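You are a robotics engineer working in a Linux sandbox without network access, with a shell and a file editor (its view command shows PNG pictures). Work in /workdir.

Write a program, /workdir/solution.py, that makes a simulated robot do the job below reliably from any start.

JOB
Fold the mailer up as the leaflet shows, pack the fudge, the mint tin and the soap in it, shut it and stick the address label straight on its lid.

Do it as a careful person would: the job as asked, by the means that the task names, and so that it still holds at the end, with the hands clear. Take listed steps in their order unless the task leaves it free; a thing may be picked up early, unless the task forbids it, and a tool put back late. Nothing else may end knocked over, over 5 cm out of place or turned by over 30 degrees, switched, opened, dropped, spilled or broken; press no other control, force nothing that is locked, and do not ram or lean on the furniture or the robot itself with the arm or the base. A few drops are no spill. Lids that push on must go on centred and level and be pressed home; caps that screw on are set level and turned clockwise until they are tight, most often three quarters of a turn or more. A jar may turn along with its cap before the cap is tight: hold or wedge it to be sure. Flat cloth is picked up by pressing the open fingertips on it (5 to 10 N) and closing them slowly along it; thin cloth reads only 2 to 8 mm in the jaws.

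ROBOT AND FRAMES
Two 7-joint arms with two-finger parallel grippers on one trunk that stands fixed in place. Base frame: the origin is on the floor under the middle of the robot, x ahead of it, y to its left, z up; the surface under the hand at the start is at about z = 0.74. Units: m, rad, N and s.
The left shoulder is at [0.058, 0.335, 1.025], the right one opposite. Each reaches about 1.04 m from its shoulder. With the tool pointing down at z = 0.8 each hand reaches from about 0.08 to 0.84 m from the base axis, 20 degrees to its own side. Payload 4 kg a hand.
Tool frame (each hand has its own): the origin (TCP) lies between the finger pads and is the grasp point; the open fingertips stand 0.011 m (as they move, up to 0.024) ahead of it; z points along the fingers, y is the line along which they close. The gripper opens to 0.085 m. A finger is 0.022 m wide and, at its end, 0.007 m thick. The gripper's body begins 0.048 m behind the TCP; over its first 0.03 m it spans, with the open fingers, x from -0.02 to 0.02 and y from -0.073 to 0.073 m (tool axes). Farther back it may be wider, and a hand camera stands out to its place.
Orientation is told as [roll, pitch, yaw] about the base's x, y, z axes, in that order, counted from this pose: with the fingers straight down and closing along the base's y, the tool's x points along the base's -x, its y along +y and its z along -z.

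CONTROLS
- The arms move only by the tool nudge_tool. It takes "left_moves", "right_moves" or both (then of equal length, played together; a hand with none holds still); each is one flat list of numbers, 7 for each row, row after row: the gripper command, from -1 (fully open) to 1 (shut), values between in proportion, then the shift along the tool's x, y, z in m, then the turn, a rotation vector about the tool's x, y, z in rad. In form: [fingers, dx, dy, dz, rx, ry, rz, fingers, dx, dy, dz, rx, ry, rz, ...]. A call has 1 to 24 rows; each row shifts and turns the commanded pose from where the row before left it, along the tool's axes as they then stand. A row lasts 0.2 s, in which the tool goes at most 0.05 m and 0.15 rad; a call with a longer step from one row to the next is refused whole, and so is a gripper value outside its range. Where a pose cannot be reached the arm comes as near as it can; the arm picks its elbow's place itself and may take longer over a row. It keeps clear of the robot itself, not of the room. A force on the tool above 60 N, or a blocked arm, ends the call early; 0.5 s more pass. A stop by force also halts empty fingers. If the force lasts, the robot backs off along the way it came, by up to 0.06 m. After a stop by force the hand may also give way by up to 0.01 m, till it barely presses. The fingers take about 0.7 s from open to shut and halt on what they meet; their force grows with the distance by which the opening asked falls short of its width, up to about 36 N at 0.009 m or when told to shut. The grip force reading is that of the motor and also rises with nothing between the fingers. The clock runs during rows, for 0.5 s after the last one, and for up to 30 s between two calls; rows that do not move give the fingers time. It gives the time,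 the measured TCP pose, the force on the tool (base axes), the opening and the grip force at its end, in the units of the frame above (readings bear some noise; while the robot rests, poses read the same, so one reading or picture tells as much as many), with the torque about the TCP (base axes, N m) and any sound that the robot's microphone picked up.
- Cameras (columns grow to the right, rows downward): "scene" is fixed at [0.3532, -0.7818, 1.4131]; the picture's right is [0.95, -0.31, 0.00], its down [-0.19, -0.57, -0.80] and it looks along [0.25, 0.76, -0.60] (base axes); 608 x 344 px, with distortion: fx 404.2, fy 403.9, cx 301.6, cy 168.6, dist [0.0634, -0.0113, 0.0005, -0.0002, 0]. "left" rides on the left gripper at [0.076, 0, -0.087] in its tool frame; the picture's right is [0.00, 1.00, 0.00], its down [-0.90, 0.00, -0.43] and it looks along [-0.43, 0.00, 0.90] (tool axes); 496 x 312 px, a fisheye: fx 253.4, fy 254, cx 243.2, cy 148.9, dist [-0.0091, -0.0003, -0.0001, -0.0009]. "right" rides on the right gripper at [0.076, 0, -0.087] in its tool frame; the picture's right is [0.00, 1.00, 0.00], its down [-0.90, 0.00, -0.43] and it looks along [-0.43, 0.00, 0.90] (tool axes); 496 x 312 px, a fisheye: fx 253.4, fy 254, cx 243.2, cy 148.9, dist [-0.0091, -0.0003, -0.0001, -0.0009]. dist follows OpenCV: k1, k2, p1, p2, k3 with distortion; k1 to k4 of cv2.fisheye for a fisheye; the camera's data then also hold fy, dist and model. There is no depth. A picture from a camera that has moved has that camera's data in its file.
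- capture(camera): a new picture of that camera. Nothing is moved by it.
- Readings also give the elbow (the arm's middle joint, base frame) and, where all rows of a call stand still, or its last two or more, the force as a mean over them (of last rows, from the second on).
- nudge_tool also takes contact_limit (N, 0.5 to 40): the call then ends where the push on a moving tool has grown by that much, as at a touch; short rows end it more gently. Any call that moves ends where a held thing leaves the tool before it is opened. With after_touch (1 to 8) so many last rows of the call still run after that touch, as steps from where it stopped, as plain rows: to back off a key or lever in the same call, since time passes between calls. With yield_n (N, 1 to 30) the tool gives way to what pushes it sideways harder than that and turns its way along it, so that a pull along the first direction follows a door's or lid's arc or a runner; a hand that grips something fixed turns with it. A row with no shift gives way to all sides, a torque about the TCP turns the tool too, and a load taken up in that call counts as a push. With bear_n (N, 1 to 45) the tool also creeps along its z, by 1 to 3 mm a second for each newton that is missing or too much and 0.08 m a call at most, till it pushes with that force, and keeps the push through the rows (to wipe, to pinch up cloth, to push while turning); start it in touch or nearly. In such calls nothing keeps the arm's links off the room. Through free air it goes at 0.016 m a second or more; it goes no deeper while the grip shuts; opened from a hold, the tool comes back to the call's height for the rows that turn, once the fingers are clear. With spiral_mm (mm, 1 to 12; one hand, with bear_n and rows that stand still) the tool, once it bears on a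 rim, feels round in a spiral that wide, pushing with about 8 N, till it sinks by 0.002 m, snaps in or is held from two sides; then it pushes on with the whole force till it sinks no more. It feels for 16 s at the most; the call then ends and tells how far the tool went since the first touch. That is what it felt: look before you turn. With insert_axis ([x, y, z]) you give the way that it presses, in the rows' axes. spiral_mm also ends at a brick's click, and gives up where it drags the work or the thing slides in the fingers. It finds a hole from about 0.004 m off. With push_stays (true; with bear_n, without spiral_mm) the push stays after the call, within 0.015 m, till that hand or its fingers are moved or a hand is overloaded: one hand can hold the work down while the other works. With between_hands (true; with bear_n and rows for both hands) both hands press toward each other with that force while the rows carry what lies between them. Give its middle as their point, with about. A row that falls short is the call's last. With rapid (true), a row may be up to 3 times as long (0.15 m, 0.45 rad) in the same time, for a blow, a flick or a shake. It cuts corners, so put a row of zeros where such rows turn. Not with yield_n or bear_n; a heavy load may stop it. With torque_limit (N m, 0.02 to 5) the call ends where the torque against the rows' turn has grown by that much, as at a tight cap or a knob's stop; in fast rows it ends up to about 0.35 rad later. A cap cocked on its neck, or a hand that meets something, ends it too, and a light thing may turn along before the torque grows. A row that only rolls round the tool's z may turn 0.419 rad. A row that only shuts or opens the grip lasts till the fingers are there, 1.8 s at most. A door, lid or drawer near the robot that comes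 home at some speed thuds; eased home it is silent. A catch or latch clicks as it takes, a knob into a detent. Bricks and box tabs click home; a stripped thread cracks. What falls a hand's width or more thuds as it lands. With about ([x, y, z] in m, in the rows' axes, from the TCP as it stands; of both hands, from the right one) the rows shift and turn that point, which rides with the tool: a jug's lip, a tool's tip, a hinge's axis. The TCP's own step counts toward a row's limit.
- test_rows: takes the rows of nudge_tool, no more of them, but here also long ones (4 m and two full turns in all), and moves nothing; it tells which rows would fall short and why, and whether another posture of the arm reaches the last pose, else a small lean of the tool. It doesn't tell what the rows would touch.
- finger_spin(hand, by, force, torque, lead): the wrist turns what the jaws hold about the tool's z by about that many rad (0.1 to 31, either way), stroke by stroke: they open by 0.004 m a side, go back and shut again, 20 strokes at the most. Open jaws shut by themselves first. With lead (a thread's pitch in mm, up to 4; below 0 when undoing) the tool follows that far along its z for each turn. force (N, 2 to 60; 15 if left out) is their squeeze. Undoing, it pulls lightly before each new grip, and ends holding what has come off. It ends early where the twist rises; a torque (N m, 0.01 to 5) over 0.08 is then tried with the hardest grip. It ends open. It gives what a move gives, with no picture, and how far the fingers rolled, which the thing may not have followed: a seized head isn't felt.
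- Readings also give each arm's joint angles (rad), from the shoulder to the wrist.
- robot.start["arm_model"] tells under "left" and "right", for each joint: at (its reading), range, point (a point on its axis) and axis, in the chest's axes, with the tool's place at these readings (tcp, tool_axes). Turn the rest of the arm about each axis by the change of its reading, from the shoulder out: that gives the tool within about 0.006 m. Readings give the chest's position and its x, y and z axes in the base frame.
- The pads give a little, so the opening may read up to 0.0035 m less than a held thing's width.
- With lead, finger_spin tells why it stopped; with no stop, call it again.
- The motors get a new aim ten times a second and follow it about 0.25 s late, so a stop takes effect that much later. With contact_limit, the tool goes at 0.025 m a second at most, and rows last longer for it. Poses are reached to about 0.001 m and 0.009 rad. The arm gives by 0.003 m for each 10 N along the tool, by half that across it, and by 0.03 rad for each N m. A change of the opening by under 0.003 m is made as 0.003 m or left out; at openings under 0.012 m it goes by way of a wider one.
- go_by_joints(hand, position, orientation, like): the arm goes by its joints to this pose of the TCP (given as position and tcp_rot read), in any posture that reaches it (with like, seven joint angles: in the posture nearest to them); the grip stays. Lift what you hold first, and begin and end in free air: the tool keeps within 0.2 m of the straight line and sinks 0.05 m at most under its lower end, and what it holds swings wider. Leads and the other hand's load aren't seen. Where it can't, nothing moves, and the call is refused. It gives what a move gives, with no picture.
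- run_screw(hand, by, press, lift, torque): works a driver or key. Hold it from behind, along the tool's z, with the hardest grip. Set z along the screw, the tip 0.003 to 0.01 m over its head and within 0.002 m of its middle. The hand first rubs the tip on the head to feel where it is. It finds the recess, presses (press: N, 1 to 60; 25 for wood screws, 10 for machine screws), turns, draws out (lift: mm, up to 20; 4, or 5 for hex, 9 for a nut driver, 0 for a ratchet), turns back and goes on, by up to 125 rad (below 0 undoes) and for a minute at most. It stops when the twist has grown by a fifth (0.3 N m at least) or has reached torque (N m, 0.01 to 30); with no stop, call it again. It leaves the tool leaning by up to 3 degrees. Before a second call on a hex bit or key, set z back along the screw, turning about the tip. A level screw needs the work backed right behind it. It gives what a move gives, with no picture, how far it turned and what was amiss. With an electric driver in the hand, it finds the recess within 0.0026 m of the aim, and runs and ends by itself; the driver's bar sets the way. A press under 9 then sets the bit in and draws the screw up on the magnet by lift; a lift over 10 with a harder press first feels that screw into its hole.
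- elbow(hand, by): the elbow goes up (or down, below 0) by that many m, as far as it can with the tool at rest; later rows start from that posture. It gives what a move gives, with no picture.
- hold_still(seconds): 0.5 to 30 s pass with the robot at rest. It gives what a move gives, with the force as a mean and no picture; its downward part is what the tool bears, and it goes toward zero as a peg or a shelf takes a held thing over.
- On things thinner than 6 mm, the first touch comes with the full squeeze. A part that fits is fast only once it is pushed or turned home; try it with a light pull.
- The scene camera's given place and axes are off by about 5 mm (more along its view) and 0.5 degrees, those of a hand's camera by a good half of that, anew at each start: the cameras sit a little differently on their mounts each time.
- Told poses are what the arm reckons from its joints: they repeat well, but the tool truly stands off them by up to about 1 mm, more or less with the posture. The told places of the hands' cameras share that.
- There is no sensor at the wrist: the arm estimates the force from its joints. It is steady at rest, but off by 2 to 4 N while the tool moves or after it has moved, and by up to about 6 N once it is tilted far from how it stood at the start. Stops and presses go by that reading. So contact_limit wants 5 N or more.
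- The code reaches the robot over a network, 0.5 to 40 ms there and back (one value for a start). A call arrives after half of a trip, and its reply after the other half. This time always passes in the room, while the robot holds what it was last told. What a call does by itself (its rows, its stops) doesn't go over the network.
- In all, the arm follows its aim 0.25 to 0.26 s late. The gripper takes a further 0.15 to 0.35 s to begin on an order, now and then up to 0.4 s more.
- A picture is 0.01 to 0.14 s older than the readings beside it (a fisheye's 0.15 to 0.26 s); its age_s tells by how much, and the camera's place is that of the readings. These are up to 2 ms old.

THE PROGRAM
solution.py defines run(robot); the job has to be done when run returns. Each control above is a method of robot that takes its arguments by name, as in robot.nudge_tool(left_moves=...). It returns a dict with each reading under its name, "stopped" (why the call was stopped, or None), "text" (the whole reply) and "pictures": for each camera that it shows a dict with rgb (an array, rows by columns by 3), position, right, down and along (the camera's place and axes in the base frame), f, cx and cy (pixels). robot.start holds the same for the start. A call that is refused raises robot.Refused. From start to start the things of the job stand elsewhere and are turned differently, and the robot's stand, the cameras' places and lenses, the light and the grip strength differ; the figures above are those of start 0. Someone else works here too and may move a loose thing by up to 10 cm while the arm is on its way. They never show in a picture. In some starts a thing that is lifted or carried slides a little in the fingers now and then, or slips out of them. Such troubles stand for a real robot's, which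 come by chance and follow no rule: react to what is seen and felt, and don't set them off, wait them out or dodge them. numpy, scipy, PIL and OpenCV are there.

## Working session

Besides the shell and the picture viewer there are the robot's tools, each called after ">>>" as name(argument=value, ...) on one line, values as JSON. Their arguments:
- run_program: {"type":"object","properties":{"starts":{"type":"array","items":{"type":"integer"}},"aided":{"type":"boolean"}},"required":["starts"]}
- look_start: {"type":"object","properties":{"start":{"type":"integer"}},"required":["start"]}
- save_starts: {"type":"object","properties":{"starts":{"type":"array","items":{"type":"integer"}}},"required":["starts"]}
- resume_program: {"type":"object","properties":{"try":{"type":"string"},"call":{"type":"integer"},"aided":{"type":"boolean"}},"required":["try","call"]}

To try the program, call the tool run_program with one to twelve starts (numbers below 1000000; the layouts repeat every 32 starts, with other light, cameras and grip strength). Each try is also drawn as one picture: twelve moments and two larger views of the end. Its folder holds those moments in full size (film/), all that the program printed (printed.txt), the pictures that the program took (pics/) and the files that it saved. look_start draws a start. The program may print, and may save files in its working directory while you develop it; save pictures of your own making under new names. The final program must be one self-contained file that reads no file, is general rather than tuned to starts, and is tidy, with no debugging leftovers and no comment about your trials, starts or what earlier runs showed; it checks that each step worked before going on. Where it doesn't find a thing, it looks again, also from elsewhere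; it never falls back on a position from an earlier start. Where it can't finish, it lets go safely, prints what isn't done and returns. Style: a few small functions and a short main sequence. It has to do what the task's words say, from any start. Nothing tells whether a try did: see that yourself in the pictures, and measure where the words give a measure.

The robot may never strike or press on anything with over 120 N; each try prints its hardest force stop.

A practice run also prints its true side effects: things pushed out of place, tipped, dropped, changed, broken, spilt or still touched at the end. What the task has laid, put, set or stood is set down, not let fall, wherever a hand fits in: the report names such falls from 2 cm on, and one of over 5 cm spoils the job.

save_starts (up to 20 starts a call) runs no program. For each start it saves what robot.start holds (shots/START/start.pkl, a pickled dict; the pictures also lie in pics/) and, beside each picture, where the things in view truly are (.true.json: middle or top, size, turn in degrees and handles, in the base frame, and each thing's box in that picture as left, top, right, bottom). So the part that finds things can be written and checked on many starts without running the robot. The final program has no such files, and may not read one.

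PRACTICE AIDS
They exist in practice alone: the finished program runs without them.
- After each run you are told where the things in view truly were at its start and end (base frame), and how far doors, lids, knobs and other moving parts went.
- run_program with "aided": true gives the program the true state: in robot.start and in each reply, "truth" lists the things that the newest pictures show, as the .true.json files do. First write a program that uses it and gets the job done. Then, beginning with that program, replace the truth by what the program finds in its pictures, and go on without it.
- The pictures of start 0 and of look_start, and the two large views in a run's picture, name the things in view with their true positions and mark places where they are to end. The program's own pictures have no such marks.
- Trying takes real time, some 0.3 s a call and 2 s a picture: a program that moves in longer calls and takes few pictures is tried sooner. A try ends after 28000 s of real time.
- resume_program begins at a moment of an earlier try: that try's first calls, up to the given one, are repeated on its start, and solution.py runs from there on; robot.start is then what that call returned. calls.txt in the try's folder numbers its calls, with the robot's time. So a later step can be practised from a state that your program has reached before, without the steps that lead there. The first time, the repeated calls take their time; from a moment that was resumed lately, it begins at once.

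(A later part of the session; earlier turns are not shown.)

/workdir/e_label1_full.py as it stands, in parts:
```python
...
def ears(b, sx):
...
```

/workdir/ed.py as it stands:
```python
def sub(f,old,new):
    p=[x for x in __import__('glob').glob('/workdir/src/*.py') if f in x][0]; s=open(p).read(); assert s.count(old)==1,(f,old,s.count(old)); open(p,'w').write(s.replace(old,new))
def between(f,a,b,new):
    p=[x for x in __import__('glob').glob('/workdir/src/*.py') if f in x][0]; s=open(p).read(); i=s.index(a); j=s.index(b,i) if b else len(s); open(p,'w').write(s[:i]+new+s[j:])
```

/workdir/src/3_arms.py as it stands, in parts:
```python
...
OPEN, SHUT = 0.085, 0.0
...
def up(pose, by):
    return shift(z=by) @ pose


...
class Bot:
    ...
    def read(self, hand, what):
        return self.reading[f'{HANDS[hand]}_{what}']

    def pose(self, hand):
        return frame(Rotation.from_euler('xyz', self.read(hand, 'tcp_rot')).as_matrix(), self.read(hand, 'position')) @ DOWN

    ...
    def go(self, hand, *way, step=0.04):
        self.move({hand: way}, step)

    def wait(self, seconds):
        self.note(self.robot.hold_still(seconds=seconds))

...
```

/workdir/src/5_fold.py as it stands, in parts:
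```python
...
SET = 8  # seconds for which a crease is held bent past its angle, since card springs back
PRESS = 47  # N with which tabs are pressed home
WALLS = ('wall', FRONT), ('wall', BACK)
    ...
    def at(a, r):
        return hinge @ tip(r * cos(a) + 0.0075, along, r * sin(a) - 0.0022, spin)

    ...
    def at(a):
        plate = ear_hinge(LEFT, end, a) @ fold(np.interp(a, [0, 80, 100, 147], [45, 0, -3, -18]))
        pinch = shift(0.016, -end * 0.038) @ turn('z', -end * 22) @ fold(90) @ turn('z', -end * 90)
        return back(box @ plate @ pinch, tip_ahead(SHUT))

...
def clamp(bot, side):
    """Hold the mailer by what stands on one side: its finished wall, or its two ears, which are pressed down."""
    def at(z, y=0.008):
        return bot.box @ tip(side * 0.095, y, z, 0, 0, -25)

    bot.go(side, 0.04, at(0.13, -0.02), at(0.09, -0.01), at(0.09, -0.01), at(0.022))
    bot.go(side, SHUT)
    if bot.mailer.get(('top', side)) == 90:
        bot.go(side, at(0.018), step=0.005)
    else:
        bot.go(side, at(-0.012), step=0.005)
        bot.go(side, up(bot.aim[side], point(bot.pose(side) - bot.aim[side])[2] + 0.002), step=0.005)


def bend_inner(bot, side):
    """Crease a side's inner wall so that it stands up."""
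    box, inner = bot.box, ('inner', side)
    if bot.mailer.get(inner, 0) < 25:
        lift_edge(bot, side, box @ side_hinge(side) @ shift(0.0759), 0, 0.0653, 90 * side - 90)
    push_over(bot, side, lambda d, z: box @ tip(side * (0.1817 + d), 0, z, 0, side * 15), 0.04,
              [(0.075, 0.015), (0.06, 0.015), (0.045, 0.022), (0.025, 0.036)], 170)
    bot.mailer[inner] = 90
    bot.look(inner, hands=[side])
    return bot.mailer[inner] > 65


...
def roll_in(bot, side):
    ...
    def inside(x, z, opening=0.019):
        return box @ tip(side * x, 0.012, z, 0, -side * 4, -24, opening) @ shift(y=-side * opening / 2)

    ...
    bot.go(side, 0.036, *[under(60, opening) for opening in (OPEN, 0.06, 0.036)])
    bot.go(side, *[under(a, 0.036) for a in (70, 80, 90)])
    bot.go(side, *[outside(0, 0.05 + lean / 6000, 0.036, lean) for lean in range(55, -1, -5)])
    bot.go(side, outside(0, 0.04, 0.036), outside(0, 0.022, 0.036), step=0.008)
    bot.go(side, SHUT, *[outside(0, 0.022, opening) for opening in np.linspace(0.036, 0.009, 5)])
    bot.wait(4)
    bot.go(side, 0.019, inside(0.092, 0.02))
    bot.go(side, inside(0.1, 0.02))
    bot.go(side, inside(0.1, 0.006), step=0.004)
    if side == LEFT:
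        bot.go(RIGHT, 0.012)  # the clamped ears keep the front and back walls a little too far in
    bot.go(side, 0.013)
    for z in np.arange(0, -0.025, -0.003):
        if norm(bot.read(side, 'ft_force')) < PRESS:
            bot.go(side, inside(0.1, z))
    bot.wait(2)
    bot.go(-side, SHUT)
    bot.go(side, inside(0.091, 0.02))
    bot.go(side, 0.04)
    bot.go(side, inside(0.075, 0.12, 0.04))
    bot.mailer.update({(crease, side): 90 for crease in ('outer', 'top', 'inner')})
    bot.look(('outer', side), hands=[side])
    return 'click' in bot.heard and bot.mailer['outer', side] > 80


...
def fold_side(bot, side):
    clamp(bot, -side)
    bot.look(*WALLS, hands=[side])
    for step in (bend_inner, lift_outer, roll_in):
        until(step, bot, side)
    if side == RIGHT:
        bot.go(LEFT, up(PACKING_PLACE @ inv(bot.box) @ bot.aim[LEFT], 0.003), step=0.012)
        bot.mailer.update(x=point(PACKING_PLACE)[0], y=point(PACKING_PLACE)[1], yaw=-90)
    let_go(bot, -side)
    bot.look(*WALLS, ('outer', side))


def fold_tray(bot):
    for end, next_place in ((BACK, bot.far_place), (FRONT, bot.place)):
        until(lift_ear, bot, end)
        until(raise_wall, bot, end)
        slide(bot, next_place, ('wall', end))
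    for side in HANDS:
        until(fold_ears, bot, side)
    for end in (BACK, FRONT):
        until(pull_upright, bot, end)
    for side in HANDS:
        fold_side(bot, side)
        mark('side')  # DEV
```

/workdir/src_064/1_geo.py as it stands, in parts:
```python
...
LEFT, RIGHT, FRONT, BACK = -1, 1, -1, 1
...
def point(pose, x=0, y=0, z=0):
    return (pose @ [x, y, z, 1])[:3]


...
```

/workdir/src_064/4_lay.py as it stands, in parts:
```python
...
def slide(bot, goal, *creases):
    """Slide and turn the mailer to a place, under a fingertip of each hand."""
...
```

```bash
cd /workdir && python3 - <<'E'
from ed import *
between('5_fold',"    bot.go(side, inside(0.1, 0.006), step=0.004)","    bot.go(side, inside(0.091, 0.02))","""    bot.go(side, inside(0.1, 0.003), 0.013, step=0.004)
    for z in np.arange(0, -0.025, -0.003):
        if norm(bot.read(side, 'ft_force')) < PRESS:
            bot.go(side, inside(0.1, z))
    bot.wait(3)
""")
sub('5_fold',"""        bot.go(side, up(bot.aim[side], point(bot.pose(side) - bot.aim[side])[2] + 0.002), step=0.005)
""","""        bot.go(side, up(bot.aim[side], point(bot.pose(side) - bot.aim[side])[2] + 0.002), step=0.005)
        bot.wait(SET)
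        bot.go(side, 0.012)  # the walls spring back from too far in
        bot.go(side, at(0.018))
        bot.go(side, SHUT)
""")
E
cat > x1.py <<'E'

def t1(bot):
    fold_side(bot, LEFT)
def STEPS(): return [t1]
def withdraw(bot): pass
E
./mk2 resume=065_start98:212 x1.py
```

```text
1245 lines
```

>>> resume_program(try="065_start98", call=212, aided=true)

```text
start 98: the program ran to its end; ended at 499 s after 63 calls; force stops 0; side effects: none; picture: runs/076_start98/film.png
truly, at the start (base frame, m): mailer middle [0.487, -0.051, 0.741], turned -85.0 degrees; fudge middle [0.73, 0.322, 0.748], turned -153.0 degrees; mailer inside top [0.491, -0.051, 0.743], turned -85.0 degrees; mint tin middle [0.586, 0.228, 0.748], turned 65.0 degrees; soap middle [0.455, 0.276, 0.748], turned -112.0 degrees; address label middle [0.493, -0.422, 0.816], turned -105.0 degrees; mailer right outer wall middle [0.5, -0.184, 0.741], turned to -0.0 degrees (shut 90.0, open 0.0); mailer right wall top middle [0.503, -0.221, 0.741], turned to 0.0 degrees (shut 90.0, open 0.0); mailer right back ear middle [0.59, -0.163, 0.741], turned to 0.0 degrees (shut 90.0, open 0.0); mailer right inner wall middle [0.507, -0.258, 0.741], turned to 0.0 degrees (shut 90.0, open 0.0); mailer right front ear middle [0.407, -0.181, 0.741], turned to -0.0 degrees (shut 90.0, open 0.0); mailer back wall middle [0.58, -0.042, 0.741], turned to -0.0 degrees (shut 90.0, open 0.0); mailer front wall middle [0.394, -0.06, 0.741], turned to 0.0 degrees (shut 90.0, open 0.0); mailer right lid wing middle [0.682, -0.146, 0.741], turned to 0.0 degrees (shut 90.0, open 0.0); mailer left inner wall middle [0.467, 0.156, 0.741], turned to 0.0 degrees (shut 90.0, open 0.0); mailer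 lid middle [0.672, -0.034, 0.741], turned to -0.0 degrees (shut 90.0, open 0.0)
truly, at the end (base frame, m): mailer middle [0.521, 0.03, 0.741], turned -91.0 degrees; fudge middle [0.73, 0.322, 0.748], turned -153.0 degrees; mailer inside top [0.525, 0.03, 0.743], turned -91.0 degrees; mint tin middle [0.607, 0.389, 0.748], turned 65.0 degrees; soap middle [0.404, 0.342, 0.748], turned -112.0 degrees; address label middle [0.493, -0.422, 0.816], turned -105.0 degrees; mailer right lid wing middle [0.584, -0.083, 0.868], turned to 0.0 degrees (shut 90.0, open 0.0); mailer left lid wing middle [0.587, 0.142, 0.868], turned to 0.0 degrees (shut 90.0, open 0.0); mailer left wall top middle [0.522, 0.125, 0.811], turned to 89.2 degrees (shut 90.0, open 0.0); mailer right inner wall middle [0.519, -0.178, 0.743], turned to 0.1 degrees (shut 90.0, open 0.0); mailer tuck flap middle [0.59, 0.029, 0.956], turned to 0.0 degrees (shut 90.0, open 0.0); mailer right wall top middle [0.519, -0.141, 0.742], turned to 0.3 degrees (shut 90.0, open 0.0); mailer left outer wall middle [0.522, 0.128, 0.776], turned to 89.6 degrees (shut 90.0, open 0.0); mailer right front ear middle [0.486, -0.065, 0.776], turned to 89.3 degrees (shut 90.0, open 0.0); mailer left inner wall middle [0.522, 0.121, 0.777], turned to 90.2 degrees (shut 90.0, open 0.0); mailer right back ear middle [0.554, -0.066, 0.776], turned to 89.4 degrees (shut 90.0, open 0.0)
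truly, parts that move: mailer right outer wall turns from 90 (shut) to 0 (open) degrees: -0 at the start, -0 to 0.7 on the way, 0.6 at the end; mailer right wall top turns from 90 (shut) to 0 (open) degrees: 0 at the start, 0 to 0.4 on the way, 0.3 at the end; mailer right back ear turns from 90 (shut) to 0 (open) degrees: 0 at the start, -5.2 to 151.1 on the way, 89.4 at the end; mailer right inner wall turns from 90 (shut) to 0 (open) degrees: 0 at the start, 0 to 0.1 on the way, 0.1 at the end; mailer right front ear turns from 90 (shut) to 0 (open) degrees: -0 at the start, -4.8 to 157.1 on the way, 89.3 at the end; mailer back wall turns from 90 (shut) to 0 (open) degrees: -0 at the start, -0 to 143.6 on the way, 87.4 at the end; mailer front wall turns from 90 (shut) to 0 (open) degrees: 0 at the start, 0 to 143.7 on the way, 87.4 at the end; mailer right lid wing turns from 90 (shut) to 0 (open) degrees: 0 at the start, 0 to 0 on the way, 0 at the end
```

```bash
cd /workdir && for r in runs/076*; do ./mv ${r#runs/} 0 999 | sed 's/<t1:[0-9]*//; s/ \(R.e\|R[wo]\|T\|Lid\|Lw\|L.e\)=[-0-9.]*//g' | grep "roll_in:8[45]\|heard\|look \|clamp\| [FB]="; done
```

```text
213 clamp:778 r:e-1,0,0 F1,0,1 w40 g0 | (0.519, 0.029, -90.0, 0) F=85 B=81
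214 clamp:779 r:e-1,0,0 F1,0,1 w3 g34 | (0.518, 0.029, -90.0, 0)
215 clamp:783 r:e-1,2,22 F-12,-8,41 w3 g34 | (0.519, 0.03, -90.0, 0) F=92 B=92
216 clamp:784 r:e-1,0,-1 F1,0,0 w3 g34 | (0.519, 0.029, -90.0, 1)
218 clamp:786 r:e-1,0,0 F1,0,0 w12 g0 | (0.519, 0.029, -90.0, 0) F=85 B=83
219 clamp:787 r:e-1,1,0 F1,0,-1 w12 g0
220 clamp:788 r:e-1,1,0 F1,0,-1 w3 g34
  look 223 (519,30,-90.1) q0.99 err -1.1,0.1,-0.1 F=88/85 B=84/83
  look 235 (520,29,-90.1) q0.99 err -0.2,-0.3,-0.1 Li=97
  look 243 (519,30,-90.1) q0.98 err -1.0,1.4,-0.1 Lo=20 Li=83
244 roll_in:833 l:e0,-1,-1 F-1,0,0 w85 g0 Rt=0.3 F=85.5
250 roll_in:839 l:e-1,-1,1 F-1,0,3 w36 g1 | (0.521, 0.03, -90.0, 0) Li=135.9 Lo=90.4 Lt=14.6 B=83.5
251 roll_in:840 l:e0,-1,0 F-3,-2,-1 w9 g37 | (0.521, 0.03, -91.0, 0) Li=122.2 Lt=57.2 F=85.6
252 roll_in:841 Li=121.2 Lt=58.4
253 roll_in:842 l:e0,-2,1 F-1,-5,2 w19 g2 | (0.521, 0.033, -91.0, 0) Li=123.2 Lt=52.5
254 roll_in:843 l:e-1,-5,1 F-2,-7,1 w20 g4 | (0.52, 0.035, -91.0, 0) Lo=90.5 Li=123.0 Lt=55.3
255 roll_in:844 l:e0,-6,8 F-2,-6,14 w15 g5 | (0.521, 0.035, -91.0, 0) Lo=90.4 Li=113.1 Lt=66.8 F=85.7
256 roll_in:847 l:e0,-7,10 F-2,-8,18 w14 g4 Lo=90.3 Li=100.7 Lt=79.6
   >> 256 roll_in:847 heard: click, click
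257 roll_in:847 l:e0,-7,13 F-3,-7,25 w14 g4 Lo=90.4 Li=100.5 Lt=79.7
258 roll_in:847 l:e0,-7,15 F-4,-7,28 w14 g3 Lo=90.3 Li=95.7 Lt=84.6
259 roll_in:847 l:e0,-7,18 F-6,-6,35 w14 g3 Lo=90.4 Li=93.2 Lt=87.2
260 roll_in:847 l:e0,-7,21 F-7,-4,41 w14 g2 Li=92.1 Lt=88.2 F=85.8
261 roll_in:847 l:e0,-7,24 F-8,-4,45 w14 g2 Li=91.5 Lt=88.8
262 roll_in:847 l:e0,-7,26 F-10,-2,51 w14 g1 Li=90.9 Lt=89.5
263 roll_in:848 Li=89.0 Lt=91.4 F=86.0
264 roll_in:849 l:e-1,-1,0 F0,-3,0 w14 g1 | (0.521, 0.033, -91.0, 1) Lo=89.6 Li=90.0 Lt=90.4
265 roll_in:850 l:e0,0,0 F-1,-1,2 w40 g0 | (0.521, 0.03, -91.0, 0) Li=90.2 Lt=89.2
266 roll_in:851 l:e0,0,1 F-1,-1,0 w40 g0
267 look:449 l:e0,1,0 F0,-1,0 w40 g0 B=84
  look 269 (519,30,-90.5) q0.98 err -2.2,-0.4,0.5 Lo=85
270 let_go:666 r:e-1,0,0 F1,1,0 w40 g0 F=87 B=87
  look 275 (522,29,-91.0) q0.99 err 0.6,-0.7,0.0 F=96 B=88 Lo=92/90
```

```bash
cd /workdir && python3 - <<'E'
from ed import *
between('5_fold',"    if bot.mailer.get(('top', side)) == 90:","def bend_inner","""    bot.go(side, at(0.018), step=0.005)


""")
sub('5_fold',"its finished wall, or its two ears, which are pressed down.","its finished wall, or its two ears.")
sub('5_fold',"""    if side == RIGHT:
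        bot.go(LEFT, up(PACKING""","""    if side == LEFT:  # pressing the other ears down draws the front and back walls in against the finished side
        bot.go(RIGHT, up(bot.aim[RIGHT], -0.018), bot.aim[RIGHT], step=0.003)
    else:
        bot.go(LEFT, up(PACKING""")
sub('5_fold',"slide(bot, next_place, ('wall', end))","slide(bot, next_place, *WALLS)")
E
cat > x1.py <<'E'

def t1(bot):
    fold_side(bot, LEFT)
    fold_side(bot, RIGHT)
def STEPS(): return [t1]
def withdraw(bot): pass
E
./mk2 resume=065_start98:212 x1.py
```

```text
1240 lines
```

>>> resume_program(try="065_start98", call=212, aided=true)

```text
start 98: the program ran to its end; ended at 590 s after 119 calls; force stops 0; side effects: none; picture: runs/077_start98/film.png
truly, at the start (base frame, m): mailer middle [0.487, -0.051, 0.741], turned -85.0 degrees; fudge middle [0.73, 0.322, 0.748], turned -153.0 degrees; mailer inside top [0.491, -0.051, 0.743], turned -85.0 degrees; mint tin middle [0.586, 0.228, 0.748], turned 65.0 degrees; soap middle [0.455, 0.276, 0.748], turned -112.0 degrees; address label middle [0.493, -0.422, 0.816], turned -105.0 degrees; mailer right outer wall middle [0.5, -0.184, 0.741], turned to -0.0 degrees (shut 90.0, open 0.0); mailer right wall top middle [0.503, -0.221, 0.741], turned to 0.0 degrees (shut 90.0, open 0.0); mailer right back ear middle [0.59, -0.163, 0.741], turned to 0.0 degrees (shut 90.0, open 0.0); mailer right inner wall middle [0.507, -0.258, 0.741], turned to 0.0 degrees (shut 90.0, open 0.0); mailer right front ear middle [0.407, -0.181, 0.741], turned to -0.0 degrees (shut 90.0, open 0.0); mailer back wall middle [0.58, -0.042, 0.741], turned to -0.0 degrees (shut 90.0, open 0.0); mailer front wall middle [0.394, -0.06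, 0.741], turned to 0.0 degrees (shut 90.0, open 0.0); mailer right lid wing middle [0.682, -0.146, 0.741], turned to 0.0 degrees (shut 90.0, open 0.0); mailer left inner wall middle [0.467, 0.156, 0.741], turned to 0.0 degrees (shut 90.0, open 0.0); mailer lid middle [0.672, -0.034, 0.741], turned to -0.0 degrees (shut 90.0, open 0.0)
truly, at the end (base frame, m): mailer middle [0.529, 0.022, 0.741], turned -89.0 degrees; fudge middle [0.73, 0.322, 0.748], turned -153.0 degrees; mailer inside top [0.533, 0.022, 0.743], turned -89.0 degrees; mint tin middle [0.607, 0.389, 0.748], turned 65.0 degrees; soap middle [0.404, 0.342, 0.748], turned -112.0 degrees; address label middle [0.493, -0.422, 0.816], turned -105.0 degrees; mailer left lid wing middle [0.588, 0.135, 0.868], turned to 0.0 degrees (shut 90.0, open 0.0); mailer right lid wing middle [0.592, -0.09, 0.868], turned to 0.0 degrees (shut 90.0, open 0.0); mailer left wall top middle [0.527, 0.117, 0.811], turned to 86.8 degrees (shut 90.0, open 0.0); mailer right wall top middle [0.531, -0.074, 0.81], turned to 92.6 degrees (shut 90.0, open 0.0); mailer tuck flap middle [0.591, 0.023, 0.956], turned to 0.0 degrees (shut 90.0, open 0.0); mailer left outer wall middle [0.527, 0.12, 0.776], turned to 89.6 degrees (shut 90.0, open 0.0); mailer right outer wall middle [0.531, -0.077, 0.776], turned to 89.6 degrees (shut 90.0, open 0.0); mailer left inner wall middle [0.527, 0.113, 0.777], turned to 92.6 degrees (shut 90.0, open 0.0); mailer right inner wall middle [0.531, -0.07, 0.776], turned to 86.8 degrees (shut 90.0, open 0.0); label feeder middle [0.525, -0.43, 0.777], turned -105.0 degrees
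truly, parts that move: mailer right outer wall turns from 90 (shut) to 0 (open) degrees: -0 at the start, -0 to 90.5 on the way, 89.6 at the end; mailer right wall top turns from 90 (shut) to 0 (open) degrees: 0 at the start, 0 to 94 on the way, 92.6 at the end; mailer right back ear turns from 90 (shut) to 0 (open) degrees: 0 at the start, 0 to 92.3 on the way, 89.5 at the end; mailer right inner wall turns from 90 (shut) to 0 (open) degrees: 0 at the start, 0 to 154.5 on the way, 86.8 at the end; mailer right front ear turns from 90 (shut) to 0 (open) degrees: -0 at the start, -0 to 92.5 on the way, 89.5 at the end; mailer back wall turns from 90 (shut) to 0 (open) degrees: -0 at the start, -0 to 89.2 on the way, 89.2 at the end; mailer front wall turns from 90 (shut) to 0 (open) degrees: 0 at the start, 0 to 91.1 on the way, 90.8 at the end; mailer right lid wing turns from 90 (shut) to 0 (open) degrees: 0 at the start, 0 to 0 on the way, 0 at the end
```

```bash
cd /workdir && r=$(ls runs | tail -1); echo $r; ./mv $r 0 999 | sed 's/<t1:[0-9]*//; s/ \(R.e\|R[wo]\|T\|Lid\|Lw\|L.e\)=[-0-9.]*//g' | grep "roll_in:83[5-9]\|roll_in:84\|heard\|look \|clamp\|fold_side\| [FB]="
```

```text
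077_start98
213 clamp:778 r:e-1,0,0 F1,0,0 w40 g0 | (0.519, 0.029, -90.0, 0) F=85 B=81
214 clamp:779 r:e-1,0,0 F0,0,0 w3 g34
215 clamp:780 r:e-1,1,4 F-1,0,7 w3 g33 | (0.519, 0.03, -90.0, 0)
  look 218 (518,30,-90.2) q1.00 err -0.7,0.4,-0.2 F=88/85 B=81/82
226 push_over:691 F=86
227 push_over:692 l:e0,-1,0 F0,-2,0 w0 g32 | (0.522, 0.029, -91.0, 0) Li=92 B=83
  look 230 (520,28,-90.8) q0.98 err -0.7,-1.6,0.2 Li=95
  look 238 (520,29,-90.7) q0.97 err -1.1,-1.1,0.3 Lo=19 Li=88
239 roll_in:825 l:e1,1,0 F-2,0,-2 w85 g0 Rt=0.3 F=86.5 B=83.3
242 roll_in:828 l:e0,1,0 F-1,0,-1 w36 g0 | (0.521, 0.029, -90.0, 0) Lo=55.9 F=86.6
244 roll_in:830 l:e0,1,0 F0,1,2 w36 g1 Li=124.0 Lo=89.3 F=86.7
245 roll_in:831 l:e0,0,1 F-2,-1,4 w37 g1 | (0.521, 0.03, -91.0, 0) Li=136.0 Lo=90.4 B=83.5
246 roll_in:832 l:e0,0,0 F0,-2,1 w9 g38 | (0.521, 0.029, -91.0, 0) Li=121.8 F=86.8
248 roll_in:834 l:e0,-2,1 F0,-5,1 w19 g2 | (0.521, 0.032, -91.0, 0) Li=123.1 F=86.9
249 roll_in:835 l:e-1,-3,1 F-1,-7,0 w20 g2 | (0.521, 0.036, -91.0, 0) Lo=90.5 Li=123.0
250 roll_in:836 l:e0,-5,8 F-3,-6,14 w14 g4 Lo=90.4 Li=111.5 F=87.0 B=83.9
251 roll_in:839 l:e0,-5,10 F-4,-6,18 w14 g3 Lo=90.3 Li=100.0
   >> 251 roll_in:839 heard: click, click
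252 roll_in:839 l:e0,-5,13 F-5,-5,23 w14 g2 Lo=90.4 Li=99.8
253 roll_in:839 l:e0,-5,15 F-5,-6,28 w14 g2 Lo=90.3 Li=93.9 B=84.0
254 roll_in:839 l:e0,-5,18 F-6,-5,34 w14 g2 Li=92.5
255 roll_in:839 l:e0,-5,20 F-8,-3,40 w14 g2 Li=91.7 B=84.1
256 roll_in:839 l:e0,-5,23 F-8,-2,44 w14 g1 Lo=90.4 Li=91.1 F=87.1
257 roll_in:839 l:e0,-5,27 F-10,-1,50 w14 g1 Li=90.4 B=84.2
258 roll_in:840 Li=88.3 F=87.3 B=84.6
259 roll_in:841 l:e0,1,0 F0,0,0 w14 g0 | (0.521, 0.033, -91.0, 1) Lo=89.6 Li=89.9
260 roll_in:842 l:e0,1,0 F0,1,0 w40 g0 | (0.521, 0.031, -91.0, 0) Li=90.2 F=87.4
261 roll_in:843 l:e0,1,0 F-1,0,0 w40 g0
  look 264 (516,29,-89.7) q0.85 err -4.6,-0.7,1.3 Lo=80
265 fold_side:862 r:e0,0,-1 F1,-2,0 w3 g34 | (0.52, 0.029, -90.0, 1) F=91 B=88
  look 271 (521,28,-90.7) q0.99 err 0.9,-0.5,-0.7 F=94 B=89 Lo=91/90
272 clamp:778 l:e0,1,-1 F0,-1,1 w40 g0
273 clamp:779 l:e0,1,-1 F0,-1,2 w10 g38 Li=92
274 clamp:780 l:e0,0,3 F-2,0,7 w10 g39 | (0.521, 0.029, -90.0, 0)
  look 277 (521,27,-91.0) q1.00 err 0.3,-0.8,-0.0 F=95/91 B=89/88
  look 289 (522,29,-90.8) q0.99 err 0.2,-0.4,-0.8 Ri=96
  look 297 (522,27,-91.0) q1.00 err 0.7,-1.8,0.0 Ri=85
298 roll_in:825 r:e0,0,0 F1,-4,1 w85 g0 | (0.521, 0.029, -91.0, 0) Li=91.7 Lo=89.9 Lt=88.8 F=91.0
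304 roll_in:831 r:e-1,0,0 F0,0,4 w36 g1 | (0.521, 0.029, -90.0, 0) Ri=140.2 Lt=88.7 Rt=11.5 B=88.6
308 roll_in:835 r:e-2,5,0 F0,8,-2 w20 g4 | (0.521, 0.024, -91.0, 0) Li=91.8 Ri=123.4 Lo=89.6 Rt=55.2
309 roll_in:836 r:e-1,7,8 F0,5,12 w14 g6 Ri=107.3 Li=92.0 Lt=88.5 Rt=72.8 F=91.1
310 roll_in:839 r:e0,7,10 F-1,6,15 w14 g5 Ri=100.7 Lt=88.4 Rt=79.6
   >> 310 roll_in:839 heard: click, click
311 roll_in:839 r:e0,7,13 F-2,5,20 w14 g4 Ri=100.6 Rt=79.7 F=91.0
312 roll_in:839 r:e0,8,15 F-3,5,24 w14 g4 Ri=93.3 Rt=87.1
313 roll_in:839 r:e0,8,18 F-4,4,29 w14 g4 Ri=92.0 Li=92.1 Rt=88.4
314 roll_in:839 r:e0,8,21 F-6,3,35 w14 g3 Ri=88.8 Lt=88.3 Rt=91.6
315 roll_in:839 r:e0,8,23 F-8,2,41 w14 g2 Ri=86.6 Rt=93.8
316 roll_in:839 r:e0,8,26 F-8,0,45 w13 g3 Ri=86.4 Li=92.2 Rt=94.0
317 roll_in:839 r:e0,8,29 F-10,0,50 w13 g2 Ri=86.3 Lt=88.2
318 roll_in:840 Li=92.3 Lt=88.1
319 roll_in:841 r:e-2,1,-2 F0,2,-2 w13 g1 | (0.52, 0.025, -91.0, 2) Ri=86.7 Lo=90.3 Rt=93.7
320 roll_in:842 r:e-2,-1,-1 F0,0,-1 w40 g0 | (0.521, 0.027, -91.0, 0) Li=92.5 Lo=89.7 Ri=86.8 Lt=87.9 Rt=92.6
321 roll_in:843 r:e-1,-1,0 F2,0,1 w40 g0 F=90.9
  look 324 (521,27,-91.7) q0.99 err 0.4,-0.9,-0.7
325 fold_side:864 l:e1,2,0 F-1,0,1 w10 g39 | (0.529, 0.023, -89.0, 0)
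  look 331 (530,21,-88.9) q0.99 err 1.1,-1.1,0.1 F=95 B=90/90
```

```bash
cd /workdir && ls && wc -l src/* && cat mk2 && cat src/1_geo.py src/2_see.py
```

```text
base.py
clear.py
col.py
dev.py
e1.py
e10.py
e2.py
e3.py
e4.py
e5.py
e6.py
e7.py
e8.py
e9.py
e_label1_full.py
e_label2.py
e_pack.py
ed.py
ev.py
ev2.py
hook.py
lg
lg2
log.txt
map32.py
mk
mk2
mock.py
mock2.py
model.py
mv
mv0.py
off.py
outline.py
pics
rl.py
runs
sh2.py
sheet.py
shots
shots.pkl
solution.py
src
src_055
src_056
src_062
src_064
st1.py
start0
t1.py
t10.py
t11.py
t12.py
t13.py
t14.py
t2.py
t3.py
t4.py
t5.py
t6.py
t7.py
t8.py
t9.py
v
view.py
x1.py
x2.py
  139 src/1_geo.py
  156 src/2_see.py
  164 src/3_arms.py
  188 src/4_lay.py
  235 src/5_fold.py
   43 src/6_pack.py
   98 src/7_shut.py
  110 src/8_label.py
   31 src/9_main.py
 1164 total
#!/usr/bin/env python3
"""mk2 [final] [resume=TRY:CALL] [extra.py ...]"""
import sys,glob
s=''.join(open(f).read() for f in sorted(glob.glob('/workdir/src/[0-9]_*.py')))
if 'final' in sys.argv: s=''.join(l for l in s.splitlines(True) if not l.rstrip().endswith('# DEV')).rstrip()+'\n'
else:
    R=[]
    for a in sys.argv[1:]:
        if a.startswith('resume='): t,c=a[7:].split(':'); R.append(open(f'/workdir/runs/{t}/state{c}.pkl','rb').read())
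        else: s+=open(a).read()
    s+=f'\nRESUME = {R!r}\n'+open('/workdir/hook.py').read()
open('/workdir/solution.py','w').write(s); compile(s,'solution.py','exec'); print(s.count('\n'),'lines')
"""Fold a mailer, pack three goods in it, shut it and label it.

Poses are 4 x 4 matrices, lengths are in m and angles in degrees. The mailer's frame lies on the
table under the middle of its base: X to its right, Y to its back, z up. A hand and the side of the
mailer that it works on are both told by a sign: LEFT or RIGHT.
"""
import contextlib
import functools
import re

import cv2
import numpy as np
from numpy.linalg import inv, norm
from scipy.ndimage import map_coordinates
from scipy.spatial.transform import Rotation

LEFT, RIGHT, FRONT, BACK = -1, 1, -1, 1
HANDS = {LEFT: 'left', RIGHT: 'right'}
TABLE = 0.74
CARD = 0.0025
GOODS = {'mint tin': (0.080, 0.048), 'soap': (0.074, 0.046), 'fudge': (0.110, 0.054)}
GOODS_HEIGHT = 0.016
LABEL, FEEDER_HEIGHT = (0.076, 0.100), 0.0758


class Failed(Exception):
    """A step of the job could not be done."""


class Slipped(Failed):
    """What a hand carried has left its fingers."""


# ---------------------------------------------------------------- geometry

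def sin(a):
    return np.sin(np.radians(a))


def cos(a):
    return np.cos(np.radians(a))


def frame(rotation=np.eye(3), place=(0, 0, 0)):
    pose = np.eye(4)
    pose[:3, :3], pose[:3, 3] = rotation, place
    return pose


def shift(x=0, y=0, z=0):
    return frame(place=(x, y, z))


def turn(axis, a):
    return frame(cv2.Rodrigues(np.radians(a) * np.eye(3)['xyz'.index(axis)])[0])


def fold(a):
    return turn('y', -a)


def point(pose, x=0, y=0, z=0):
    return (pose @ [x, y, z, 1])[:3]


def on_table(x, y, yaw=-90, **_):
    """A frame on the table. At -90 degrees its Y points away from the robot."""
    return shift(x, y, TABLE) @ turn('z', yaw)


def twist(a, b):
    return Rotation.from_matrix(a[:3, :3].T @ b[:3, :3]).as_rotvec()


def blend(a, b, t):
    return frame(a[:3, :3] @ cv2.Rodrigues(t * twist(a, b))[0], point(a) + t * (point(b) - point(a)))


def wrap(a, low=-180, period=360):
    return (a - low) % period + low


# ---------------------------------------------------------------- the things' shapes

def wall_hinge(end):
    return shift(0, end * 0.059, CARD / 2) @ turn('z', end * 90)


def side_hinge(side):
    return shift(side * 0.0983, 0, CARD / 2) @ turn('z', 90 - side * 90)


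def ear_hinge(side, end, wall):
    return wall_hinge(end) @ fold(wall) @ shift(0, -side * end * 0.095) @ turn('z', -side * end * 90)


def plates(name, state):
    """A thing as plates (frame, outline in mm, thickness); state holds the mailer's crease angles."""
    def strip(length, half, start=0):
        return (start, -half), (length, -half), (length, half), (start, half)

    def crease(*key):
        return fold(state.get(key, 0))

    if name != 'mailer':
        size, z, thick = (LABEL, FEEDER_HEIGHT, 0) if name == 'label' else (GOODS[name], GOODS_HEIGHT / 2, GOODS_HEIGHT)
        return [(shift(z=z + state.get('z', 0)), strip(500 * size[0], 500 * size[1], -500 * size[0]), thick)]
    ear = (0, 2), (49, 2.5), (53, 6), (53, 50.5), (29, 64.5), (0, 66)
    wing = (0, 2.5), (9, 4.5), (22, 10.5), (35, 20.5), (46, 33), (59, 52), (59, 87), (0, 108)
    flap = (0, -81.5), (42, -81.5), (56, -75.5), (62, -61.5), (62, 61.5), (56, 75.5), (42, 81.5), (0, 81.5)
    lid = wall_hinge(BACK) @ crease('wall', BACK) @ shift(0.069) @ crease('lid')
    parts = [(shift(z=CARD / 2), strip(98.3, 59, -98.3)), (lid, strip(114.7, 87)),
             (lid @ shift(0.1147) @ crease('flap'), flap)]
    for s in (-1, 1):
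        outer = side_hinge(s) @ crease('outer', s)
        top = outer @ shift(0.069) @ crease('top', s)
        parts += [(wall_hinge(s) @ crease('wall', s), strip(68.5 + s / 2, 95)), (outer, strip(69, 59)),
                  (top, strip(6.9, 55.5)), (top @ shift(0.0069) @ crease('inner', s), strip(65.3, 53)),
                  (lid @ shift(0, -s * 0.087) @ turn('z', -s * 90) @ crease('wing', s), [(x, s * y) for x, y in wing])]
        parts += [(ear_hinge(s, end, state.get(('wall', end), 0)) @ crease('ear', s, end),
                   [(x, s * end * y) for x, y in ear]) for end in (FRONT, BACK)]
    return [(pose, outline, CARD) for pose, outline in parts]


@functools.lru_cache(None)
def rim(outline, thick):
    """Points along a plate's edge, on both faces."""
    corners = np.array(outline) / 1000
    edge = np.vstack([np.linspace(a, b, int(norm(b - a) / 0.004) + 1, endpoint=False)
                      for a, b in zip(corners, np.roll(corners, -1, 0))])
    return np.array([(x, y, z, 1) for z in (-thick / 2, thick / 2) for x, y in edge])


def rims(name, state):
    """The edge points of all of a thing's plates in the base frame, and where each plate's points end."""
    place = on_table(state['x'], state['y'], state['yaw'])
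    each = [rim(tuple(outline), thick) @ (place @ pose)[:3].T for pose, outline, thick in plates(name, state)]
    return np.vstack(each), np.cumsum([len(points) for points in each])[:-1]


# ---------------------------------------------------------------- seeing

ZOOM = 2
# Ranges of hue and saturation and the least brightness, in a picture balanced so that the table is grey.
COLOURS = {'table': [((0, 360), (0, 0.13), 0.3), ((180, 240), (0, 0.45), 0.25)],
           'mailer': [((36, 55), (0.62, 1), 0.5), ((12, 40), (0.86, 1), 0.15), ((39.5, 62), (0.47, 1), 1.3)],
           'mint tin': [((70, 155), (0.2, 1), 0.2), ((50, 70), (0.18, 0.42), 1.2)],
           'soap': [((248, 350), (0.19, 1), 0.25)],
           'fudge': [((-10, 15), (0.45, 1), 0.25)],
           'label': [((0, 60), (0.1, 0.45), 1.45)]}


def distance_to(mask):
    return cv2.distanceTransform(np.uint8(~mask), cv2.DIST_L2, 5)


def blobs(mask):
    """The mask's connected patches, largest first."""
    _, labels, stats, _ = cv2.connectedComponentsWithStats(np.uint8(mask), connectivity=4)
    return [labels == i + 1 for i in np.argsort(-stats[1:, cv2.CC_STAT_AREA])[:12]]


class View:
    """A hand camera's picture. mounts holds how far each camera sits off its told place."""

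    def __init__(self, hand, picture, mounts):
        self.hand, self.picture, self.mounts = hand, picture, mounts
        self.told = frame(np.array([picture[k] for k in ('right', 'down', 'along')]).T, picture['position'])
        rgb = cv2.resize(cv2.GaussianBlur(np.float32(picture['rgb']), (0, 0), 0.6), None, fx=ZOOM, fy=ZOOM)
        r, g, b = cv2.split(rgb)
        blue = (b > np.maximum(1.08 * r, g)) & (b > 40) & (b < 2.5 * r)
        table = np.median(rgb[blue], 0) if blue.any() else 150
        self.hue, self.sat, self.light = cv2.split(cv2.cvtColor(rgb / table, cv2.COLOR_RGB2HSV))

    def mask(self, name):
        return np.any([(wrap(self.hue, hue[0]) <= hue[1]) & (sat[0] <= self.sat) & (self.sat <= sat[1]) & (self.light > light)
                       for hue, sat, light in COLOURS[name]], 0)

    def sides(self, name):
        """+1 where the picture shows the thing, -1 where it shows what lies behind it, 0 where it can't tell."""
        thing, behind = self.mask(name), True
        if name != 'label':
            tint, reach = self.sat * self.light, np.ones((9, 9))
            peak = cv2.dilate(tint * thing, reach)
            thing, behind = thing | (peak > 0) & (tint > peak / 2), cv2.dilate(np.uint8(self.mask('table')), reach)
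        return np.where(cv2.morphologyEx(np.uint8(thing), cv2.MORPH_CLOSE, np.ones((5, 5))), 1, -np.int8(behind))

    def pixels(self, points, trial=()):
        mounts = {**self.mounts, **dict(trial)}
        off = np.array([mounts.get((kind, self.hand, i), 0.0) for kind in ('offset', 'tilt') for i in range(3)])
        camera = self.told @ frame(cv2.Rodrigues(np.radians(off[3:]))[0], off[:3])
        x, y, z = ((points - point(camera)) @ camera[:3, :3]).T
        p, r = self.picture, np.hypot(x, y) + 1e-9
        angle = np.minimum(np.arctan2(r, z), 1.4)
        scale = angle * np.polyval([*p['dist'][::-1], 1], angle ** 2) / r
        return (np.stack([p['f'] * x * scale + p['cx'], p['fy'] * y * scale + p['cy']], 1) + 0.5) * ZOOM - 0.5

    def sample(self, image, points, trial=(), order=0):
        return map_coordinates(image, self.pixels(points, trial).T[::-1], order=order)

    def draw(self, points, ends, trial=()):
        image = np.zeros(self.hue.shape, np.uint8)
        for plate in np.split(np.int32(np.round(self.pixels(points, trial) * 16)), ends):
            cv2.fillConvexPoly(image, cv2.convexHull(plate), 1, shift=4)
        return image


def coverage(views, name):
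    """A function that tells how well the thing, in a given state, covers its colour and nothing else."""
    sides = [np.float32(view.sides(name)) for view in views]

    def score(state):
        shape = rims(name, state)
        return sum(cv2.sumElems(cv2.copyTo(side, view.draw(*shape)))[0] for view, side in zip(views, sides))
    return score


def fit(views, name, state, spread):
    """Lay the thing's outline on its outline in the views. spread tells how unsure each free value is.

    The new state's agreement is the share of the visible outline that matches."""
    keys, scale = list(spread), np.array(list(spread.values()))
    start, x = np.array([state.get(key, 0) for key in keys]), np.zeros(len(keys) + len(views))
    sides = [view.sides(name) for view in views]
    near = [(distance_to(side > 0), distance_to(side < 0)) for side in sides]
    fields = [cv2.GaussianBlur(a - b, (0, 0), 1) / ZOOM for a, b in near]
    visible = [distance_to((side == 0) & (a + b > 6 * ZOOM)) > abs(a - b) for side, (a, b) in zip(sides, near)]

    def trial(x):
        return {**state, **dict(zip(keys, start + x[:len(keys)] * scale))}

    def misses(x, chosen):
        points = rims(name, trial(x))[0]
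        return np.concatenate([view.sample(field, points[on], trial(x), 1) + 0.3 * swell
                               for view, field, on, swell in zip(views, fields, chosen, x[len(keys):])])

    for slack in (8, 5, 3, 2, 1.5, 1, 0.7, 0.7, 0.7):
        points, ends = rims(name, trial(x))
        inner = [cv2.erode(cv2.dilate(view.draw(points, ends, trial(x)), np.ones((7, 7))), np.ones((9, 9)))
                 for view in views]
        chosen = [view.sample(seen & (core == 0), points, trial(x)) for view, seen, core in zip(views, visible, inner)]
        miss = misses(x, chosen)
        if len(miss) < 20:
            return {**state, 'agreement': 0}
        slope = np.array([(misses(x + 0.02 * unit, chosen) - miss) / 0.02 for unit in np.eye(len(x))])
        weighted = slope * 0.2 / (1 + (miss / slack) ** 2) ** 2
        x -= np.linalg.solve(weighted @ slope.T + np.eye(len(x)), weighted @ miss + x)
    return {**trial(x), 'agreement': np.mean(abs(miss) < 3)}


GRID = np.mgrid[0.2:1.2:0.004, -0.8:0.9:0.004].transpose(1, 2, 0)
PLACE = {'x': 0.02, 'y': 0.02, 'yaw': 5}


def from_above(views, name, z=0):
    """Which cells of GRID, at this height over the table, show the thing's colour in any of the views."""
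    cells = np.c_[GRID.reshape(-1, 2), np.full(GRID.size // 2, TABLE + z)]
    return np.any([view.sample(view.mask(name), cells) for view in views], 0).reshape(GRID.shape[:2])


def table_top(views):
    """The cells of GRID where the table is seen."""
    blue = from_above(views, 'table')
    return blue & np.any(blobs(cv2.medianBlur(np.uint8(blue | from_above(views, 'mailer')), 9))[:1], 0)


def track(views, name, state, creases=()):
    """The state near this one, with new angles for these creases, that fits the views best."""
    score, expected, steps = coverage(views, name), state, np.linspace(-1, 1, 15)
    moves = {'x': 0.03 * steps, 'y': 0.03 * steps, 'yaw': np.r_[10 * steps, 84 * steps if name in GOODS else []]}
    for key in [*moves, *creases] * 2:
        now, doubt = (state[key], 0) if key in moves else (expected.get(key, 0), 8)
        values = now + moves[key] if key in moves else [now, *range(0, 126, 5)]
        state = max(({**state, key: v} for v in values), key=lambda s: score(s) - doubt * abs(s[key] - now))
    return fit(views, name, state, {**PLACE, **dict.fromkeys(creases, 8)})


def best(states, least=0.82):
    """The state that agrees best with its views, or None if none agrees well enough."""
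    log('   best', [round(float(s['agreement']), 2) for s in states if s]) if not any(s and s['agreement'] > 0.9 for s in states) else 0  # DEV
    return max((s for s in states if s and s['agreement'] > least), key=lambda s: s['agreement'], default=None)


def find(views, name, state=()):
    """Find a thing anywhere on the table. None if it isn't seen."""
    table, found = GRID[table_top(views)], []
    z, most = {'mailer': (0, 1e5), 'label': (FEEDER_HEIGHT, 700)}.get(name, (GOODS_HEIGHT, 800))
    for blob in blobs(cv2.medianBlur(np.uint8(from_above(views, name, z)), 5))[:1 if name == 'mailer' else None]:
        middle = GRID[blob].mean(0)
        if 60 < blob.sum() < most and np.all((table < middle).any(0) & (table > middle).any(0)):
            places = {yaw: point(on_table(*middle, yaw), 0, -0.05 * (name == 'mailer')) for yaw in range(-180, 180, 6)}
            guess = max((dict(state, x=p[0], y=p[1], yaw=yaw) for yaw, p in places.items()), key=coverage(views, name))
            found.append(track(views, name, guess))
    return best(found)
```

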